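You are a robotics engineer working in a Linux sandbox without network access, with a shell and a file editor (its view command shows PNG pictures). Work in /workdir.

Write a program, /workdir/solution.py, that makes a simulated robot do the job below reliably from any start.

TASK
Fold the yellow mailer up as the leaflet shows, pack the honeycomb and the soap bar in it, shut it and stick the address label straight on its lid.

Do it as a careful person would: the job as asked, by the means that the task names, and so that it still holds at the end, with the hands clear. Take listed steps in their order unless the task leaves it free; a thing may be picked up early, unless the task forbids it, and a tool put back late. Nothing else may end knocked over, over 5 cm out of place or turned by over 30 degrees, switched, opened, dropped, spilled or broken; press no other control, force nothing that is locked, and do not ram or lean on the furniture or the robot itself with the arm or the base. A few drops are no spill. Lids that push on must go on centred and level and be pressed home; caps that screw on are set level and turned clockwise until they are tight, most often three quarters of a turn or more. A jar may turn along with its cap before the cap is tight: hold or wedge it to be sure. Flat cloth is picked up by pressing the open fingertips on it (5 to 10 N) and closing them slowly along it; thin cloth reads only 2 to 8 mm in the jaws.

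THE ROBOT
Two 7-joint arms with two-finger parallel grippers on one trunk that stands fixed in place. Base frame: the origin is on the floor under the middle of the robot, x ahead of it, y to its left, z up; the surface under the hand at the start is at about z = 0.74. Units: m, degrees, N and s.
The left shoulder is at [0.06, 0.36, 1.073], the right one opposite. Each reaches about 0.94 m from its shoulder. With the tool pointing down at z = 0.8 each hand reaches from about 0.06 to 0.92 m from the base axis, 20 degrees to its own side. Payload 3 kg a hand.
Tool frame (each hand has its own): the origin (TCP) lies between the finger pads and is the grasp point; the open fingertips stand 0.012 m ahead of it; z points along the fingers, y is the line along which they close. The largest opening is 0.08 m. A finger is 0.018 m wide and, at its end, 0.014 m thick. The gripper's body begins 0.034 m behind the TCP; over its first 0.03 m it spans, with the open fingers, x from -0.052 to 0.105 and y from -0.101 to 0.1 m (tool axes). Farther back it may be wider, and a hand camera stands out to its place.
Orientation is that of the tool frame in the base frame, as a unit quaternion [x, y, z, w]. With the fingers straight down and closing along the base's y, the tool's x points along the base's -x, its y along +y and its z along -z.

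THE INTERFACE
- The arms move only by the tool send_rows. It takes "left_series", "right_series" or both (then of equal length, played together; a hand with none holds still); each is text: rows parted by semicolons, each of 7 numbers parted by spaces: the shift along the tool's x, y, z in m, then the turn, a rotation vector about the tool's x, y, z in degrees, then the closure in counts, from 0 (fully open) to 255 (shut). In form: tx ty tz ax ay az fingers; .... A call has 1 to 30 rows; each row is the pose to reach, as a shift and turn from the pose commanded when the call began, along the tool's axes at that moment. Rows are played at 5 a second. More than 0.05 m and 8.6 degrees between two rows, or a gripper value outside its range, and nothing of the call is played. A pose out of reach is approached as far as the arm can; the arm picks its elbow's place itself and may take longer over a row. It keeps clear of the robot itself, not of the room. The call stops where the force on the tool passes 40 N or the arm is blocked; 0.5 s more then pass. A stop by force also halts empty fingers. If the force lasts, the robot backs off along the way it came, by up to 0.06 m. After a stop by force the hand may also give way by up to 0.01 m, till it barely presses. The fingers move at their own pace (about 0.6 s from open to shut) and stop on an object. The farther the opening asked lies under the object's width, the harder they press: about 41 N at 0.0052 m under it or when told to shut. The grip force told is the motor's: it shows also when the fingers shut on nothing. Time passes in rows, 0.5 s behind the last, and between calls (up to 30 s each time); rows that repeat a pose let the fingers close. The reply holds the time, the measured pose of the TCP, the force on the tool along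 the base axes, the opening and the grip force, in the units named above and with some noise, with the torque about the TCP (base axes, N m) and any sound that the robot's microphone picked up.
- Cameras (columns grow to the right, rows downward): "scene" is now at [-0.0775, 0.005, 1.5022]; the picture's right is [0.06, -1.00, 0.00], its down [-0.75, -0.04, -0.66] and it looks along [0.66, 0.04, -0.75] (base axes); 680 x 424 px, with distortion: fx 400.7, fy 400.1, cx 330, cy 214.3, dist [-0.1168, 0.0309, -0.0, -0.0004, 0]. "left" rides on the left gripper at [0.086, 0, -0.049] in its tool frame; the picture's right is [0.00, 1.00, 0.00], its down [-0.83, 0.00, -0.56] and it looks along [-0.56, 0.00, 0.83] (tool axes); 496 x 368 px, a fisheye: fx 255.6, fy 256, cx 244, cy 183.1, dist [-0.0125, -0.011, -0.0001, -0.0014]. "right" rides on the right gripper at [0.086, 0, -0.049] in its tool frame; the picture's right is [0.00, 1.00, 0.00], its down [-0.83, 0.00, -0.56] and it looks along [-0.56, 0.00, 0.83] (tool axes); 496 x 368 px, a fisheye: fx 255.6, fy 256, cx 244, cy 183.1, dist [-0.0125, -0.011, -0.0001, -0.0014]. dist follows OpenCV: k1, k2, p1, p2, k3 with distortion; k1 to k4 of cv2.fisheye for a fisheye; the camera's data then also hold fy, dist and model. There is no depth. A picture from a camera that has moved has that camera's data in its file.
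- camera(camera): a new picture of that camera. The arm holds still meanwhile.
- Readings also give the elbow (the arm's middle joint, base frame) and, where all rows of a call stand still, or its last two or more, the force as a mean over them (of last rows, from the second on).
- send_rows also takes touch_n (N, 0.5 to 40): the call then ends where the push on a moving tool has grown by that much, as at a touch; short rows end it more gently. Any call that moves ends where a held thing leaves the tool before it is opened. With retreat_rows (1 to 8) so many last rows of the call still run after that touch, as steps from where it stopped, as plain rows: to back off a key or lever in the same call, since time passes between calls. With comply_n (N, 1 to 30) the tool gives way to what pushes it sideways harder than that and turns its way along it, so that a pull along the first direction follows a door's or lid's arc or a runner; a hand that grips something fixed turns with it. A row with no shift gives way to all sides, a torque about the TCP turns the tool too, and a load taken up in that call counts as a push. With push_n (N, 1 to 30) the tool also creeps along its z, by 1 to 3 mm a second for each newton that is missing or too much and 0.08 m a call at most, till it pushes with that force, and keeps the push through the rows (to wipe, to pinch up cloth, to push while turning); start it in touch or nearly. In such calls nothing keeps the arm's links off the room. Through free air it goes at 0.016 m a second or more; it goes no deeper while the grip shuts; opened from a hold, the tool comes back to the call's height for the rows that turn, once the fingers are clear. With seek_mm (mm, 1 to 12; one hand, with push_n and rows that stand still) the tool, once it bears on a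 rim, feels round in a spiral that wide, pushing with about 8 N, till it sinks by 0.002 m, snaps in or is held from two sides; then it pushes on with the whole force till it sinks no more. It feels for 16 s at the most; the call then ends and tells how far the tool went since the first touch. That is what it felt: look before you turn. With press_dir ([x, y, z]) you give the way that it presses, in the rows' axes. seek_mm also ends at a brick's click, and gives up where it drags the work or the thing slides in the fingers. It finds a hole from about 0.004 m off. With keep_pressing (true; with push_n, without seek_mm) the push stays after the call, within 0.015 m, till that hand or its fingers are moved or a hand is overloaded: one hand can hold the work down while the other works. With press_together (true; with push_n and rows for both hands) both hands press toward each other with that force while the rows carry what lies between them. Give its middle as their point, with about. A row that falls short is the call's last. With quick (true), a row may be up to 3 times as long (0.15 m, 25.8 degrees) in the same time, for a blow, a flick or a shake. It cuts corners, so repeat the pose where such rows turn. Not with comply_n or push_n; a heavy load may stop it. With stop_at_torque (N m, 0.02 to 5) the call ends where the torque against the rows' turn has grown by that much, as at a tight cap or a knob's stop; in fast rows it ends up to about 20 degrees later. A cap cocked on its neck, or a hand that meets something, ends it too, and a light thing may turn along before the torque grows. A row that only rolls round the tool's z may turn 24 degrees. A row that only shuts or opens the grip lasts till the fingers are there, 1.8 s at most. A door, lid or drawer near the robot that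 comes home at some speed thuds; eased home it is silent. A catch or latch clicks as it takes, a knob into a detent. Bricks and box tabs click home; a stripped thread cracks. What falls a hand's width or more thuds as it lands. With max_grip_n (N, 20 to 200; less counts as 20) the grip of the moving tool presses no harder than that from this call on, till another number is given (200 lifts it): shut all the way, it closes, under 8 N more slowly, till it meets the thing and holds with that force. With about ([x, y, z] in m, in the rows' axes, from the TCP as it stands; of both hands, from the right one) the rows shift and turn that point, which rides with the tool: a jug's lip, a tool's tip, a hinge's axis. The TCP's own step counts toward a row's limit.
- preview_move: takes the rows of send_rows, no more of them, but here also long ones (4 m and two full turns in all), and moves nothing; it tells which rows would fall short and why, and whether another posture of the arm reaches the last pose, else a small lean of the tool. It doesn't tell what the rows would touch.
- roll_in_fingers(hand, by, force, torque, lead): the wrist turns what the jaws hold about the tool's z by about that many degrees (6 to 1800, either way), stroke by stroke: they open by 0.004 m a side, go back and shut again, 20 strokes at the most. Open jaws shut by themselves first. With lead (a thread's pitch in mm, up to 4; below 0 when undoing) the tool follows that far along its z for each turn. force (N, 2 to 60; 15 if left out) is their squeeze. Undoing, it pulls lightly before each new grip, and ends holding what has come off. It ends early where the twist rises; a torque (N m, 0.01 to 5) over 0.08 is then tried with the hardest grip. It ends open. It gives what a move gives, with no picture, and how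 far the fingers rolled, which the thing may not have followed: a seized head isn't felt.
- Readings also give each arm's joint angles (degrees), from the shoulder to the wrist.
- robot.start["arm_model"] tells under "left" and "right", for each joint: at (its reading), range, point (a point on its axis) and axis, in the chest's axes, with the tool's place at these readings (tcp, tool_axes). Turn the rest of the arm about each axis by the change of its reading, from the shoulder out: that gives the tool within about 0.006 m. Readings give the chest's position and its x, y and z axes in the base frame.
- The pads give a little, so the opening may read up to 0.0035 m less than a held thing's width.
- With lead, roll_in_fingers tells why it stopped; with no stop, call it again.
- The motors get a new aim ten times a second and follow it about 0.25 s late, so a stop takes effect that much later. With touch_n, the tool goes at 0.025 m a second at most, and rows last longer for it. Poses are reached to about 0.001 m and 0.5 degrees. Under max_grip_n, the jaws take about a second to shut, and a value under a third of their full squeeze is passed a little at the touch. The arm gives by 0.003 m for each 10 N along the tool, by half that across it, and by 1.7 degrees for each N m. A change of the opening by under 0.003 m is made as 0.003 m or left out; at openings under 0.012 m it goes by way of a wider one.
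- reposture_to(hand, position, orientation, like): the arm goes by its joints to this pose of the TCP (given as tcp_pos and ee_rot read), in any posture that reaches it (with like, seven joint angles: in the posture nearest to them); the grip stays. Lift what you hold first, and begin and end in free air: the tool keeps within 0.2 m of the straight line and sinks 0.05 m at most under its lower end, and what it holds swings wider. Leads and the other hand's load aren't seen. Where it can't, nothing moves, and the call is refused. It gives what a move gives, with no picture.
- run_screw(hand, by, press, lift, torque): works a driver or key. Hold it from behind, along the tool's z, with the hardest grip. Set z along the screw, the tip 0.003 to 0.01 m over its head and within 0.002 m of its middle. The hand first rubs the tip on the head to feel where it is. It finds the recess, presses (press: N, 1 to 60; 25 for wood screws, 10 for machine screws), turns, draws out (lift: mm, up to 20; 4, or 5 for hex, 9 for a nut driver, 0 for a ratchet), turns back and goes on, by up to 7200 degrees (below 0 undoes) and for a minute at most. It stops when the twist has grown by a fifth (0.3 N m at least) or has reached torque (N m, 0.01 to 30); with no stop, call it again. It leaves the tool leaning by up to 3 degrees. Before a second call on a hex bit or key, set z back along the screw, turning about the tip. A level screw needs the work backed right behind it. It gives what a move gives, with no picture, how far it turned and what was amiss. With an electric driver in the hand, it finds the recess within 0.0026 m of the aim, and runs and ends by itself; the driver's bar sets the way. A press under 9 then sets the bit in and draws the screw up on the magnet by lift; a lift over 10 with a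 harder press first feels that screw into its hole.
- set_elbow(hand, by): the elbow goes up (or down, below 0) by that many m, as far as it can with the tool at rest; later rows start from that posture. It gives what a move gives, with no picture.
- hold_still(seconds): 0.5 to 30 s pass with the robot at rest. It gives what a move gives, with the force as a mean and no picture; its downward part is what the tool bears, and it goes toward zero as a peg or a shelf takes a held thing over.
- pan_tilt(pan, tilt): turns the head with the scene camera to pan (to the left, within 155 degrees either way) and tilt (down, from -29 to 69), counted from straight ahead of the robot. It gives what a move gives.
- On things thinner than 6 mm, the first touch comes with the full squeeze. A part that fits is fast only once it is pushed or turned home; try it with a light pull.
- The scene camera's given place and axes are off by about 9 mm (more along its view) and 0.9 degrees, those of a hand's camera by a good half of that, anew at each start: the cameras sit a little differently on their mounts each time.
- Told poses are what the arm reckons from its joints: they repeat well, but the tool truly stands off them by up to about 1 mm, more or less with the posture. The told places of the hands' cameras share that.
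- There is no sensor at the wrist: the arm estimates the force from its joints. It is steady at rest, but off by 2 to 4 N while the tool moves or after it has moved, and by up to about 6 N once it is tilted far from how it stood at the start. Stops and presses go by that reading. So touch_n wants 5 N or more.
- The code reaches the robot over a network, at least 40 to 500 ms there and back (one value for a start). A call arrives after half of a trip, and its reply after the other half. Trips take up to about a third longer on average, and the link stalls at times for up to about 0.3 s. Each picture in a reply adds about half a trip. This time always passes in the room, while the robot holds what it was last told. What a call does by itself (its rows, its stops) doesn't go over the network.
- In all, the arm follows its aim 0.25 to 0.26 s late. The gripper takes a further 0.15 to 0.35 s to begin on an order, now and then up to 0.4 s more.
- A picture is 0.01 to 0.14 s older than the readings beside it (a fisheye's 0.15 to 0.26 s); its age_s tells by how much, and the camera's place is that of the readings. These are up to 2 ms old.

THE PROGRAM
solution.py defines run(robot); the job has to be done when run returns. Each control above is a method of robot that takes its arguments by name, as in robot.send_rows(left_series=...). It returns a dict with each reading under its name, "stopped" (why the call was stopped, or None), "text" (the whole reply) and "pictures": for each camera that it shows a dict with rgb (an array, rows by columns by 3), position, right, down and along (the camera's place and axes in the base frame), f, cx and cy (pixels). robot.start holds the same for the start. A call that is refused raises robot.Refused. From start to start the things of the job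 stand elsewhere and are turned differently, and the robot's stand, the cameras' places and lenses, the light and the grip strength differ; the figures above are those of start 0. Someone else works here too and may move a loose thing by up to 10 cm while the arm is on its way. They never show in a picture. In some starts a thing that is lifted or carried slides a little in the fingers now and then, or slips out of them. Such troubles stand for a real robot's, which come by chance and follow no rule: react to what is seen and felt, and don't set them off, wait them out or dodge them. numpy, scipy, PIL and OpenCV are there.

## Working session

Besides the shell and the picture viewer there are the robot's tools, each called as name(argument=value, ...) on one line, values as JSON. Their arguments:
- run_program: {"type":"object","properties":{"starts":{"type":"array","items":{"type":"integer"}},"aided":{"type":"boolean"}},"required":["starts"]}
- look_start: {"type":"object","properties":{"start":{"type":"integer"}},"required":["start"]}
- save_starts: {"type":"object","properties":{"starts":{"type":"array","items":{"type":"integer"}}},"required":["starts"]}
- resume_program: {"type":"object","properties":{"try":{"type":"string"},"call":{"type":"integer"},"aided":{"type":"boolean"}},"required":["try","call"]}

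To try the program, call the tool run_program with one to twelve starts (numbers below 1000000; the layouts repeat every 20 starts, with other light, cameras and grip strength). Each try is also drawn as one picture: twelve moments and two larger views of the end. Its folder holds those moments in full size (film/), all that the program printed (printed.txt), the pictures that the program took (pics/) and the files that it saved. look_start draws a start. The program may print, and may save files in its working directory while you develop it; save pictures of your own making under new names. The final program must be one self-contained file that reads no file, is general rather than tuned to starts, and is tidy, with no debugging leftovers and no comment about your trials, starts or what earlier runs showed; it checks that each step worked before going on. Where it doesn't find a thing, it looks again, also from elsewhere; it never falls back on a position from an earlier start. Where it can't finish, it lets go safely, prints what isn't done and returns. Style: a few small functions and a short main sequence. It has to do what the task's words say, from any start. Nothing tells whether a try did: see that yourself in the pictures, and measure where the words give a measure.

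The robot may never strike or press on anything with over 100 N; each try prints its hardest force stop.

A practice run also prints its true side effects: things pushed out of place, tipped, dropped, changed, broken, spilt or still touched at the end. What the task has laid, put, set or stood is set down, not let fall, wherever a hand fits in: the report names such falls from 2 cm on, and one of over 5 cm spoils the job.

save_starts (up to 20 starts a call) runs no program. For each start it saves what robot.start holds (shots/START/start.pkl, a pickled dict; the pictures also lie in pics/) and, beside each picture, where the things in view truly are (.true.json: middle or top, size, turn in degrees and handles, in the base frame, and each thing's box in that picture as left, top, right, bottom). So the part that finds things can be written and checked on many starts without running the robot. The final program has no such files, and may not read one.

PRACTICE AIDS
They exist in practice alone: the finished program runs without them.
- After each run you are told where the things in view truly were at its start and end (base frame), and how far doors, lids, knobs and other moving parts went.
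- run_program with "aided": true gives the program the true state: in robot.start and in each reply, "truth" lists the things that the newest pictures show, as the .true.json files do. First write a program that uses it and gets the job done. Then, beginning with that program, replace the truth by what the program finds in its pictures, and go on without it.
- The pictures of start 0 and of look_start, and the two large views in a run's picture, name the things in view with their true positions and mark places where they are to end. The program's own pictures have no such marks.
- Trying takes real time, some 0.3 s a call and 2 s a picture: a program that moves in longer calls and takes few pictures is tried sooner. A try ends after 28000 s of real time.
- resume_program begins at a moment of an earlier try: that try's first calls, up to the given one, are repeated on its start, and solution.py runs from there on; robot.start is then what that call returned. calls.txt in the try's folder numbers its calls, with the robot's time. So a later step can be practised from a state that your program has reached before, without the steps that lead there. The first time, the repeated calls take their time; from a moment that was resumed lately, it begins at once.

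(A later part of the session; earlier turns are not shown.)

resume_program(try="049_start0", call=103, aided=true)

```text
start 0: the program ran to its end; ended at 243 s after 9 calls; force stops 0; side effects: hp box front is still touched; hp box right front ear is still touched; hp box right back ear is still touched; picture: runs/050_start0/film.png
truly, at the start (base frame, m): yellow mailer middle [0.515, 0.03, 0.741], turned -97.0 degrees; honeycomb middle [0.651, 0.3, 0.75], turned 115.0 degrees; yellow mailer inside top [0.519, 0.029, 0.743], turned -97.0 degrees; soap bar middle [0.652, 0.439, 0.749], turned 99.0 degrees; address label middle [0.5, -0.268, 0.815], turned -104.0 degrees; yellow mailer left inner wall middle [0.539, 0.218, 0.741], turned to 0.0 degrees (shut 90.0, open 0.0); yellow mailer left wall top middle [0.535, 0.184, 0.741], turned to 0.0 degrees (shut 90.0, open 0.0); yellow mailer left outer wall middle [0.53, 0.149, 0.741], turned to 0.0 degrees (shut 90.0, open 0.0); yellow mailer right front ear middle [0.409, -0.069, 0.741], turned to -0.0 degrees (shut 90.0, open 0.0); yellow mailer left front ear middle [0.438, 0.153, 0.741], turned to -0.0 degrees (shut 90.0, open 0.0); yellow mailer right outer wall middle [0.499, -0.089, 0.741], turned to 0.0 degrees (shut 90.0, open 0.0); yellow mailer front wall middle [0.423, 0.042, 0.741], turned to 0.0 degrees (shut 90.0, open 0.0); yellow mailer left back ear middle [0.62, 0.13, 0.741], turned to 0.0 degrees (shut 90.0, open 0.0); yellow mailer right wall top middle [0.494, -0.124, 0.741], turned to 0.0 degrees (shut 90.0, open 0.0); yellow mailer right inner wall middle [0.49, -0.158, 0.741], turned to 0.0 degrees (shut 90.0, open 0.0); yellow mailer right back ear middle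 [0.591, -0.093, 0.741], turned to 0.0 degrees (shut 90.0, open 0.0)
truly, at the end (base frame, m): yellow mailer middle [0.468, 0.146, 0.742], turned -89.0 degrees; honeycomb middle [0.651, 0.3, 0.75], turned 115.0 degrees; yellow mailer inside top [0.472, 0.146, 0.743], turned -89.0 degrees; address label middle [0.5, -0.268, 0.815], turned -104.0 degrees; yellow mailer right front ear middle [0.409, 0.033, 0.772], turned to -0.2 degrees (shut 90.0, open 0.0); yellow mailer front wall middle [0.408, 0.146, 0.773], turned to 92.3 degrees (shut 90.0, open 0.0); yellow mailer right outer wall middle [0.469, 0.026, 0.742], turned to 0.7 degrees (shut 90.0, open 0.0); yellow mailer right back ear middle [0.505, 0.055, 0.772], turned to 75.8 degrees (shut 90.0, open 0.0); yellow mailer right wall top middle [0.47, -0.009, 0.742], turned to 1.3 degrees (shut 90.0, open 0.0); yellow mailer left lid wing middle [0.547, 0.247, 0.863], turned to -1.5 degrees (shut 90.0, open 0.0); yellow mailer left front ear middle [0.433, 0.221, 0.771], turned to 110.2 degrees (shut 90.0, open 0.0); yellow mailer left back ear middle [0.503, 0.239, 0.772], turned to 75.2 degrees (shut 90.0, open 0.0); yellow mailer right inner wall middle [0.47, -0.043, 0.744], turned to 1.3 degrees (shut 90.0, open 0.0); yellow mailer left outer wall middle [0.467, 0.266, 0.742], turned to 0.1 degrees (shut 90.0, open 0.0); yellow mailer left wall top middle [0.466, 0.301, 0.742], turned to -0.0 degrees (shut 90.0, open 0.0); yellow mailer back wall middle [0.53, 0.147, 0.773], turned to 88.6 degrees (shut 90.0, open 0.0)
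truly, parts that move: yellow mailer left inner wall turns from 90 (shut) to 0 (open) degrees: 0 at the start, -0.8 to 8 on the way, -0.2 at the end; yellow mailer left wall top turns from 90 (shut) to 0 (open) degrees: 0 at the start, -1.3 to 8.2 on the way, -0 at the end; yellow mailer left outer wall turns from 90 (shut) to 0 (open) degrees: 0 at the start, -2 to 3 on the way, 0.1 at the end; yellow mailer right front ear turns from 90 (shut) to 0 (open) degrees: -0 at the start, -0.2 to -0 on the way, -0.2 at the end; yellow mailer left front ear turns from 90 (shut) to 0 (open) degrees: -0 at the start, -0 to 163.2 on the way, 110.2 at the end; yellow mailer right outer wall turns from 90 (shut) to 0 (open) degrees: 0 at the start, 0 to 2.3 on the way, 0.7 at the end; yellow mailer front wall turns from 90 (shut) to 0 (open) degrees: 0 at the start, 0 to 92.4 on the way, 92.3 at the end; yellow mailer left back ear turns from 90 (shut) to 0 (open) degrees: 0 at the start, 0 to 130.2 on the way, 75.2 at the end
135     l e[0,0,0] F[-4,0,2] r e[0,0,0] F[3,-1,11] F=92 B=89 lfe=134 lbe=75 rbe=76 Ro=1 Rt=1 Ri=1 lw=-2 | [0.469, 0.148, 0.742] y-90 t1
142     l e[0,0,0] F[-3,-1,2] r e[0,0,0] F[3,-1,11] F=92 B=89 lfe=142 lbe=75 rbe=76 Ro=1 Rt=1 Ri=1 lw=-2 | [0.469, 0.148, 0.742] y-90 t1
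149     l e[0,0,0] F[-4,0,2] r e[0,0,0] F[3,-1,11] F=92 B=89 lfe=149 lbe=75 rbe=76 Ro=1 Rt=1 Ri=1 lw=-2 | [0.469, 0.148, 0.742] y-90 t1
156     l e[0,0,0] F[0,0,2] r e[0,0,0] F[2,-1,11] F=92 B=89 lfe=156 lbe=75 rbe=76 Ro=1 Rt=1 Ri=1 lw=-2 | [0.469, 0.148, 0.742] y-90 t1
163     l e[0,0,0] F[-1,1,3] r e[0,0,0] F[3,-1,11] F=92 B=89 lfe=163 lbe=75 rbe=76 Ro=1 Rt=1 Ri=1 lid=-14 | [0.469, 0.148, 0.742] y-90 t1
off     l e[0,0,0] F[0,-4,0] r e[0,0,0] F[2,-1,11] F=92 B=89 lfe=110 lbe=75 rbe=76 Ro=1 Rt=1 Ri=1 lw=-2 | [0.469, 0.148, 0.742] y-90 t1
eased   l e[0,1,0] F[0,-4,0] r e[-1,-1,-2] F[-1,-1,6] F=92 B=89 lfe=110 lbe=75 rbe=76 Ro=1 Rt=1 Ri=1 lw=-2 | [0.468, 0.146, 0.742] y-89 t0
```

```bash
cd /workdir; for f in lib0 lib1 lib2 lib3; do echo "=== $f"; cat dev/$f.py; done
```

```text
=== lib0
import numpy as np, json, time, os, sys
from scipy.spatial.transform import Rotation as Rot, Slerp
import cv2
np.set_printoptions(precision=4, suppress=True, linewidth=160)

def unit(v):
    v=np.asarray(v,float); return v/np.linalg.norm(v)
def frame(z, y):
    z=unit(z); y=np.asarray(y,float); y=unit(y-z*(y@z)); return np.column_stack([np.cross(y,z),y,z])
def rot(axis,deg): return Rot.from_rotvec(unit(axis)*np.radians(deg)).as_matrix()
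DOWN=frame([0,0,-1],[0,1,0])

class Bot:
    def __init__(s, robot):
        s.r=robot; s.last=robot.start; s.cmd={}; s.grip={}
        for h in ('left','right'):
            s.sync(h); s.grip[h]=int(np.clip(round(255*(1-s.last[h+'_opening']/0.08)),0,255))
    def pose(s,h):
        return np.array(s.last[h+'_tcp_pos']), Rot.from_quat(s.last[h+'_ee_rot']).as_matrix()
    def sync(s,h): s.cmd[h]=s.pose(h)
    def interp(s,h,ways,step,astep):
        p,R=s.cmd[h]; out=[]; g=s.grip[h]
        for w in ways:
            q,Q=np.asarray(w[0],float),w[1]
            if len(w)>2: g=w[2]
            rv=Rot.from_matrix(R.T@Q).as_rotvec()
            n=max(1,int(np.ceil(max(np.linalg.norm(q-p)/step,np.degrees(np.linalg.norm(rv))/astep))))
            for i in range(1,n+1): out.append((p+(q-p)*i/n,R@Rot.from_rotvec(rv*i/n).as_matrix(),g))
            p,R=q,Q
        return out
    def text(s,h,rows):
        p,R=s.cmd[h]
        return '; '.join(' '.join('%.5f'%v for v in np.r_[R.T@(q-p),Rot.from_matrix(R.T@Q).as_rotvec(degrees=True)])+' %d'%g for q,Q,g in rows)
    def go(s,step=0.04,astep=8,left=None,right=None,**kw):
        P={h:s.interp(h,w,step,astep) for h,w in (('left',left),('right',right)) if w}
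        n=max(len(v) for v in P.values())
        for h in P: P[h]+= [P[h][-1]]*(n-len(P[h]))
        for i in range(0,n,20):
            a={h+'_series':s.text(h,P[h][i:i+20]) for h in P}
            s.last=s.r.send_rows(**a,**kw)
            for h in P:
                q,Q,g=P[h][min(n,i+20)-1]; s.cmd[h]=(q,Q); s.grip[h]=g
            if s.last['stopped']:
                for h in ('left','right'): s.sync(h)
                break
            if 'short by' in s.last['text']:
                for h in ('left','right'):
                    if h+' hand out of reach' in s.last['text']: s.sync(h)
                break
        return s.last
=== lib1
TIP=0.012
JQ=[]
SHORT={'front wall':'F','back wall':'B','left front ear':'lfe','right front ear':'rfe','left back ear':'lbe','right back ear':'rbe','left outer wall':'Lo','left wall top':'Lt','left inner wall':'Li','right outer wall':'Ro','right wall top':'Rt','right inner wall':'Ri','lid':'lid','left lid wing':'lw','right lid wing':'rw','tuck flap':'tuck'}
def truth(r): return {t['name']:t for t in r.get('truth',[])}
def tstr(r):
    T=truth(r); s=' '.join('%s=%.0f'%(v,T['yellow mailer '+k]['now']) for k,v in SHORT.items() if 'yellow mailer '+k in T and abs(T['yellow mailer '+k]['now'])>=0.5)
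    m=T.get('yellow mailer')
    if m: s+=' | %s y%.0f t%.0f'%(m['centre'],m['yaw'],m['tilt'])
    return s
class Box:
    def __init__(s,x,y,yaw,z=0.74):
        s.o=np.array([x,y,z]); s.R=rot([0,0,1],yaw); s.yaw=yaw
    def p(s,u,v,w): return s.o+s.R@np.array([u,v,w])/1000
    def inv(s,p): return s.R.T@(np.asarray(p)-s.o)*1000
    def tip(s,uvw,z=(0,0,-1),y=(1,0,0),g=None):
        R=s.R@frame(z,y); p=s.p(*uvw)-R[:,2]*TIP
        return (p,R) if g is None else (p,R,g)
def true_box(r):
    T=truth(r); m=T['yellow mailer']; yaw=m['yaw']; c=np.array(m['centre'])
    a=T.get('yellow mailer left outer wall'); b=T.get('yellow mailer right outer wall')
    if a and b:
        d=np.array(b['pivot'])-np.array(a['pivot']); y2=np.degrees(np.arctan2(d[1],d[0])); y2=yaw+(y2-yaw+180)%360-180
        yaw=np.clip(y2,yaw-.5,yaw+.5); c=(c+np.array(a['pivot'])+np.array(b['pivot']))/3
    return Box(c[0],c[1],yaw)
def show(b,B,tag,hands=('left','right')):
    r=b.last; s='%-8s t%.0f '%(tag,r['t'])
    for h in hands:
        p,R=b.pose(h); s+='%s%s F%s '%(h[0],np.round(B.inv(p+R[:,2]*TIP),1).tolist(),np.round(B.R.T@np.array(r[h+'_contact_force']),1).tolist())
    print(s,tstr(r))
    ex=[l for l in r['text'].split('\n') if not any(l.startswith(k) for k in ('t:','left_','right_','chest','head','left joints allow','right joints allow'))]
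    if ex: print('      !',' / '.join(ex)[:400])
def lean(az,deg):
    """tool z for a hand that leans by deg toward azimuth az (box frame)"""
    a,d=np.radians(az),np.radians(deg); return (-np.sin(d)*np.cos(a),-np.sin(d)*np.sin(a),-np.cos(d))
def show2(b,B,tag,h):
    r=b.last; p,R=b.pose(h); e=Rot.from_matrix(R@b.cmd[h][1].T).as_rotvec(degrees=True)
    print('   ',tag,h,'rot err',np.round(B.R.T@e,2).tolist(),'pos err',np.round(B.R.T@(p-b.cmd[h][0])*1000,1).tolist(),'M',np.round(B.R.T@np.array(r[h+'_moment']),2).tolist(),'q',r[h+'_joint angles'])
def sind(a): return np.sin(np.radians(a))
def cosd(a): return np.cos(np.radians(a))
def hand(az,lam,cam=0):
    """tool axes in the box frame: leaning lam toward azimuth az, camera turned cam from that side"""
    d=np.array([cosd(az),sind(az),0]); z=np.array(lean(az,lam)); x=d*cosd(lam)-np.array([0,0,1])*sind(lam)
    x=rot(-z,cam)@x
    return np.column_stack([x,np.cross(z,x),z])
def at(B,pt,H,off=(0,0,12),g=None):
    R=B.R@H; p=B.p(*pt)-R@np.array(off)/1000
    return (p,R) if g is None else (p,R,g)
def where(b,B,h,off=(0,0,12)):
    p,R=b.pose(h); return B.inv(p+R@np.array(off)/1000)
def sh(b,B,tag):
    r=b.last; s='%-7s'%tag
    for h in ('left','right'):
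        p,R=b.pose(h); s+=' %s e%s F%s'%(h[0],np.round(B.R.T@(p-b.cmd[h][0])*1000).astype(int).tolist(),np.round(B.R.T@np.array(r[h+'_contact_force'])).astype(int).tolist())
    print(s.replace(', ',','),tstr(r),flush=True)
    if JQ: print('      q',*[np.round(r[h+'_joint angles']).astype(int).tolist() for h in JQ])
    ex=[l for l in r['text'].split('\n') if not any(l.startswith(k) for k in ('t:','left_','right_','chest','head','left joints allow','right joints allow','stops so far'))]
    if ex: print('      !',' / '.join(ex)[:300])

def tilt(E,lam=0): return rot((1,0,0),90-E)@hand(0,lam)
def ang(b,n): return truth(b.last)['yellow mailer '+n]['now']
def wall(s,E,lam=0): return rot((1,0,0),90-E)@hand(0 if s>0 else 180,lam)
def look(b):
    b.last=dict(b.last,truth=b.r.camera(camera='scene')['truth']); return true_box(b.last)
def edge(Bk,F,push=0):
    e=np.array([61.5-123*cosd(Bk)-62*cosd(Bk+F),123*sind(Bk)+62*sind(Bk+F)]); return e+push*unit(np.array([61.5,0])-e)
def repost(b,h,p,R,like):
    b.last=b.r.reposture_to(hand=h,position=[float(x) for x in p],orientation=[float(x) for x in Rot.from_matrix(R).as_quat()],like=like); b.sync(h)
def home(b):
    for h,s in (('left',1),('right',-1)): repost(b,h,(0.5,0.4*s,1.0),rot((0,0,1),-90)@hand(90+90*s,0),[-104,54,106,140,-54,72,-55])
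=== lib2
def lag(b,h): return b.pose(h)[0]-b.cmd[h][0]
def feel(b,h,goal,n=5):
    """move toward goal till something stops the hand; True if it did"""
    d=unit(goal[0]-b.cmd[h][0])
    for _ in range(4):
        b.go(step=0.002,touch_n=n,**{h:[goal]})
        if not b.last['stopped']: return False
        p=b.pose(h)[0]; k=(p-goal[0])@d+0.002
        b.go(**{h:[(goal[0]+d*k,goal[1])]*2})
        if -lag(b,h)@d>0.001: return True
    return False
HH=hand(0,22); LOW=(9,0,12); GU=-30
def lift_front(b,B):
    hv=190
    def lp(v,w,E=87,g=None,o=80): return at(B,(GU,v,w),wall(-1,E),(0,-o/2,12),g)
    def pt(t):
        v,w=edge(39*t,14*t**.5,P+t); return lp(v,W+w,np.interp(t,[0,.3,1],[87,74,66]))
    def cmd(): return B.inv(b.cmd['left'][0]+b.cmd['left'][1]@[0,-0.04,0.012])
    b.go(right=[at(B,(GU,hv,150),HH,LOW,255),at(B,(GU,hv,12),HH,LOW)],left=[lp(-128,150,87,0),lp(-128,4)])
    for _ in range(3):
        creep(b,'left',lp(-128,-6))
        W=where(b,B,'left',(0,-40,12))[2]+0.3
        b.go(step=0.003,right=[at(B,(GU,hv,-5),HH,LOW)],left=[lp(-128,W+1),lp(-125,W+.5),lp(-123,W)])
        creep(b,'left',lp(-108,W),0.002,0.0042); P=cmd()[1]+123.5
        b.go(step=0.012,left=[pt(x) for x in (.01,.04,.1,.2,.3)]); sh(b,B,'catch W%.1f P%.1f'%(W,P))
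        if (B.R.T@lag(b,'left'))[1]<-0.002: break
        b.go(left=[lp(-130,35),lp(-128,4)])
    b.go(step=0.012,left=[pt(x) for x in np.linspace(.3,1,11)[1:]]); sh(b,B,'lift')
    b.go(step=0.02,left=[pt(x) for x in (.85,.7,.55,.4)]+[lp(-135,35,62),lp(-135,11,58),lp(-116,11,58)]); sh(b,B,'back')
    creep(b,'left',lp(-88,11,58),0.003); v=cmd()[1]; sh(b,B,'under %.0f'%v)
    b.go(step=0.008,left=[lp(v+2,27,58)])
    b.go(step=0.008,right=[at(B,(GU,hv,8),HH,LOW)])
    b.go(left=[lp(v+2,27,58,255*(1-o/80)) for o in (64,48,32,20,10,0,0,0,0)]); sh(b,B,'grip'); print(b.last['left_opening'],b.last['left_finger_force'])
    b.go(right=[at(B,(GU,hv,60),HH,LOW)])
    return b.last['left_opening']>0.001
def gp(B,s,be,E,g=None,dr=0): return at(B,(GU,61.5-(123-dr)*cosd(be)-s*cosd(E),1.5+(123-dr)*sind(be)+s*sind(E)),wall(-1,E),(0,0,0),g)
def fold_back(b,B):
    b.go(step=0.02,left=[gp(B,58,0,60)])
    creep(b,'left',gp(B,35,0,60),0.002); sh(b,B,'touch')
    s=(where(b,B,'left',(0,0,0))[2]-0.7)/sind(60); print('s',s)
    b.go(left=[gp(B,s,0,60)],right=[at(B,(45,200,60),HH,LOW),at(B,(45,200,12),HH,LOW)])
    b.go(step=0.004,right=[at(B,(45,200,-4),HH,LOW)]); sh(b,B,'hold')
    def EE(x): return 60+x*.4
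    b0=0
    for be in (30,60,80,100):
        b.go(step=0.01,left=[gp(B,s,x,EE(x),dr=3) for x in range(b0+5,be+1,5)]); sh(b,B,'b%d'%be); b0=be
        if 'short by' in b.last['text']: return
    b.go(right=[at(B,(45,200,30),HH,LOW),at(B,(200,200,100),HH,LOW),at(B,(330,100,220),HH,LOW)]); sh(b,B,'free')
    for be in (115,130,145,155):
        b.go(step=0.01,left=[gp(B,s,x,EE(x),dr=4) for x in range(b0+5,be+1,5)]); sh(b,B,'b%d'%be); b0=be
        if b.last['stopped']: break
    b.go(step=0.01,left=[gp(B,s,x,EE(x),dr=1) for x in range(b0-5,84,-5)]); sh(b,B,'back')
    b.go(step=0.01,left=[gp(B,s,x,56+x*.42) for x in range(80,-1,-5)]); sh(b,B,'down')
    b.go(left=[gp(B,s,0,x) for x in range(60,91,5)]); sh(b,B,'up')
    return s
def creep(b,h,goal,step=0.0015,give=0.002):
    p=b.cmd[h][0]; d=unit(goal[0]-p); n=int(np.ceil(np.linalg.norm(goal[0]-p)/step))
    for i in range(1,n+1):
        b.go(**{h:[(p+(goal[0]-p)*i/n,goal[1])]})
        if -lag(b,h)@d>give or b.last['stopped']: return True
    return False
def hold_pose(B,s,E=90,roll=0,g=None,d=44,back=0):
    """hand s (+1 right) on the front wall; the box rolled onto its far side crease by roll"""
    Q=rot((0,1,0),-s*roll); o=np.array([-s*88.5,0,1.5]); H=Q@wall(s,E,25)
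    return at(B,o+Q@(np.array([s*55,-61.5-d*cosd(E),1.5+d*sind(E)])-o),H,(0,0,back),g)
def ear_pose(B,s,a,back,wallang=90,r=40,h=42,lam=30,az=0):
    """shut fingertip of hand s against an ear folded to a"""
    k=np.hypot(9*sind(a),14*cosd(a))+3
    x=85+r*cosd(a)+k*sind(a); t=r*sind(a)-k*cosd(a)
    v=61.5+h*cosd(wallang)-t*sind(wallang); w=1.5+h*sind(wallang)+t*cosd(wallang)
    return at(B,(s*x,v if back else -v,w),hand(az if s>0 else 180-az,lam),(0,0,12))
=== lib3
def mir(s,az,lam,cam=0): return hand(az if s>0 else 180-az,lam,cam*s)
def earpt(s,a,back,wa,r,h,t=0):
    x=85+r*cosd(a)+t*sind(a); n=r*sind(a)-t*cosd(a)
    v=61.5+h*cosd(wa)-n*sind(wa); w=1.5+h*sind(wa)+n*cosd(wa)
    return np.array([s*x,v if back else -v,w])
def ear_tip(B,s,a,back,wa,r,h,H,dw=0):
    p=earpt(s,a,back,wa,r,h); n=earpt(s,a,back,wa,r,h,1)-p
    c=np.array([[x,y,0] for x in(-9,9) for y in(-14,14)])@H.T
    return at(B,p+n*(1.5-(c@n).min())+[0,0,dw],H,g=255)
H2=hand(45,30)
def swing_back(b,B,s,top=135):
    def EE(x): return 60+x*.4
    b.go(step=0.01,left=[gp(B,s,x,EE(x),dr=3) for x in range(5,106,5)]); sh(b,B,'b105')
    b.go(right=[at(B,(55,210,30),H2,LOW),at(B,(200,210,100),H2,LOW),at(B,(330,100,220),HH,LOW)]); sh(b,B,'free')
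    b.go(step=0.01,left=[gp(B,s,x,EE(x),dr=4) for x in range(110,top+1,5)]); sh(b,B,'top')
    b.go(step=0.01,left=[gp(B,s,x,EE(x),dr=1) for x in range(top-5,84,-5)]+[gp(B,s,x,56+x*.42) for x in range(80,-1,-5)]); sh(b,B,'down')
def still(b,t): b.last=b.r.hold_still(seconds=t)
def front_ear(b,B,s,wa,top=115):
    h='right' if s>0 else 'left'; H=mir(s,-20,28,0)
    def e(a,dw=0,r=42): return ear_tip(B,s,a,False,wa,r,42,H,dw)
    b.go(**{h:[at(B,(s*200,-110,140),H,g=255),at(B,(s*175,-110,40),H),e(-15)]})
    b.go(step=0.01,**{h:[e(a) for a in range(-5,top+1,10)]}); still(b,4); sh(b,B,'fe')
    b.go(step=0.015,**{h:[e(a) for a in range(top-10,40,-10)]+[e(40,90)]}); sh(b,B,'fe off')
def back_ear(b,B,s,wa,top=115):
    h='right' if s>0 else 'left'
    def e(a,dw=0,r=48): return ear_tip(B,s,a,True,wa,r,38,mir(s,-38,np.interp(a,[0,110],[37,28]),-35),dw)
    p,R,g=e(-12); d=B.R@np.array([s*0.04,0,0])
    b.go(**{h:[(p+d+[0,0,0.08],R),(p+d,R)]}); b.go(step=0.01,**{h:[(p,R)]}); sh(b,B,'be in')
    b.go(step=0.01,**{h:[e(a,0,np.interp(a,[0,60],[48,42])) for a in range(-5,56,10)]}); sh(b,B,'be55')
    b.go(step=0.01,**{h:[e(a,0,42) for a in range(65,top+1,10)]}); still(b,4); sh(b,B,'be')
    b.go(step=0.015,**{h:[e(a,0,42) for a in range(top-10,40,-10)]+[(e(45,0,42)[0]+d*.5+[0,0,0.09],R)]}); sh(b,B,'be off')
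import copy
def rolled(B,s,roll,piv=.1515):
    """box frame after side s has been raised by roll about the other side's crease"""
    C=copy.copy(B); Q=rot((0,1,0),-s*roll); o=np.array([-s*piv,0,0]); C.R=B.R@Q; C.o=B.o+B.R@(o-Q@o); return C
def peek(b,cam): b.last=dict(b.last,truth=b.r.camera(camera=cam)['truth'])
def fgrip(B,s,u,E,g=None,lam=25,d=42,up=0): return at(B,(u,-61.5-d*cosd(E),1.5+d*sind(E)+up),wall(s,E,lam),(0,0,0),g)
def mom(b,B,h): return np.round(B.R.T@np.array(b.last[h+'_moment']),2).tolist()
def d2(a): return np.array([cosd(a),sind(a)])
def jaws(B,s,pin,pout,v,cam=1):
    """open hand with its two pads' tip corners at (u,w) pin and pout; camera toward the front"""
    y=np.array([s*(pout[0]-pin[0]),0,pout[1]-pin[1]]); o=np.linalg.norm(y); y/=o
    z=np.array([y[2]*s,0,-y[0]*s]); x=np.array([0,-cam,0.]); m=(np.array(pin)+pout)/2
    return at(B,(s*m[0],v,m[1]),np.column_stack([x,np.cross(z,x),z]),(0,0,12),int(np.clip(255*(1-o/80),0,255)))
def roll_pts(psi,tho=90):
    ell=44
    T=np.array([88.5,1.5])+63*d2(tho)+7*d2((tho+psi)/2); c=T+ell*d2(psi)+1.5*d2(psi-90)
    tilt=np.interp(psi,[150,180,230,270],[28,22,8,0])
    if psi<180+tilt*-1: c=c+14*d2(-tilt)
    o=60 if psi<=150 else (90.5-c[0])/cosd(tilt)+np.interp(psi,[150,170],[16,0])
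    return c,c+o*d2(-tilt)
KB=np.array([(-12,54,34,0,39),(25,54,34,0,39),(60,48,36,-15,35),(90,46,40,-42,26),(115,45,42,-62,20),(135,45,43,-72,18)])
def be_pose(B,s,a,wa):
    r,h,az,lam=[np.interp(a,KB[:,0],KB[:,i]) for i in (1,2,3,4)]
    return ear_tip(B,s,a,True,wa,r,h,mir(s,az,lam))
def back_ear(b,B,s,wa0,wa1,top=120):
    h='right' if s>0 else 'left'
    def e(a): return be_pose(B,s,a,np.interp(a,[0,70],[wa0,wa1]))
    p,R,g=e(-14); d=B.R@np.array([s*0.04,0,0])
    b.go(**{h:[(p+d+[0,0,0.08],R,255)]}); elbow(b,h); b.go(**{h:[(p+d,R)]}); b.go(step=0.01,**{h:[(p,R)]}); sh(b,B,'be in')
    b.go(step=0.01,**{h:[e(a) for a in range(-5,56,10)]}); sh(b,B,'be55')
    b.go(step=0.01,**{h:[e(a) for a in range(65,96,10)]}); sh(b,B,'be95')
    b.go(step=0.01,**{h:[e(a) for a in range(100,top+1,5)]}); still(b,5); sh(b,B,'be')
    p,R,g=e(85)
    b.go(step=0.015,**{h:[e(a) for a in range(top-10,84,-10)]+[(p+d*.6,R),(p+d+[0,0,0.09],R)]}); sh(b,B,'be off')
def heel(B,s,dv=0,w=31,g=None,E=96,lam=10,u=80): return at(B,(s*u,-60.3+dv,w),wall(s,E,lam),(0,0,0),g)
def side(s): return 'right' if s>0 else 'left'
def front_ear(b,B,s,wa,top=130):
    h=side(s); H=mir(s,-38,28)
    def e(a,dw=0,r=44): return ear_tip(B,s,a,False,wa,r,42,H,dw)
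    b.go(**{h:[at(B,(s*175,-95,130),H,g=255),e(-15,50),e(-15)]})
    b.go(step=0.01,**{h:[e(a) for a in range(-5,top-5,10)]+[e(top)]}); still(b,5); sh(b,B,'fe')
    b.go(step=0.015,**{h:[e(a) for a in range(top-10,55,-10)]+[e(55,80)]}); sh(b,B,'fe off')
def lift_flap(b,B,s,hp,piv=.1515,top=75,ro0=14,la0=34):
    h,o=side(s),side(-s)
    def fl(th,roll,lam,out=0):
        C=rolled(B,s,roll,piv); lb=lam+roll; e=np.array([88.5+(130+out)*cosd(th),1.5+(130+out)*sind(th)])
        k=max(90-lb,th); c=e-18*np.array([cosd(k),sind(k)])
        return at(C,(s*c[0],-10,c[1]),mir(s,0,lb),(-9,0,12),255)
    p,R,_=fl(0,ro0,la0,20)
    b.go(**{h:[(p+[0,0,0.07],R,255)]}); elbow(b,h)
    b.go(step=0.01,astep=2,**{o:[hp(rolled(B,s,ro0,piv))]}); sh(b,B,'rolled')
    b.go(step=0.01,**{h:[(p,R),fl(0,ro0,la0)]}); sh(b,B,'under')
    for a,z in ((0,15),(15,30),(30,top)):
        T=np.linspace(a,z,int((z-a)/2.5)+1)[1:]; ro=np.interp(T,[0,5,35],[ro0,ro0,0]); la=np.interp(T,[0,60,100],[la0,30,15])
        b.go(**{o:[hp(rolled(B,s,r,piv)) for r in ro],h:[fl(t,r,l,-t/20) for t,r,l in zip(T,ro,la)]}); sh(b,B,'th%d'%z)
    still(b,3)
    b.go(step=0.02,**{h:[fl(t,0,30) for t in range(top-10,20,-10)]+[(fl(25,0,30,25)[0]+[0,0,0.0],fl(25,0,30)[1])]}); sh(b,B,'flap off')
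def roll_in(b,B,s):
    h=side(s)
    def rp(psi,tho=90): return jaws(B,s,*roll_pts(psi,tho),0)
    p,R,g=rp(35,35)
    b.go(**{h:[(p+B.R@[s*0.03,0,0],R,64),(p,R)]}); sh(b,B,'turned')
    b.go(step=0.015,**{h:[rp(p,t) for p,t in ((48,44),(60,52),(80,62),(100,72),(115,79),(130,85),(140,87),(150,88))]}); sh(b,B,'150')
    for psi in (180,210,240,255,270):
        b.go(step=0.005,**{h:[rp(x) for x in range(psi-(25 if psi<250 else 10),psi+1,5)]+[rp(psi)]}); sh(b,B,'%d o%.0f f%.0f'%(psi,b.last[h+'_opening']*1000,b.last[h+'_finger_force']))

def elbow(b,h,z=1.075):
    e=b.last[h+'_elbow'][2]
    if abs(e-z)>0.02: b.last=b.r.set_elbow(hand=h,by=float(z-e))

def pinch(B,s,w,o,v=0,u=85.5): return at(B,(s*u,v,w),hand(-90,0),(0,0,12),int(255*(1-o/80)))

OUT=[-70,85,90,135,-60,60,-40]
def set_heel(b,B,s):
    h=side(s)
    b.go(step=0.01,**{h:[heel(B,s,30,50,10)]}); b.go(step=0.003,**{h:[heel(B,s,30,36)]}); sh(b,B,'land')
    b.go(step=0.003,**{h:[heel(B,s,15,33),heel(B,s,0,31)]+[heel(B,s,g=255)]*6}); sh(b,B,'heel')
```

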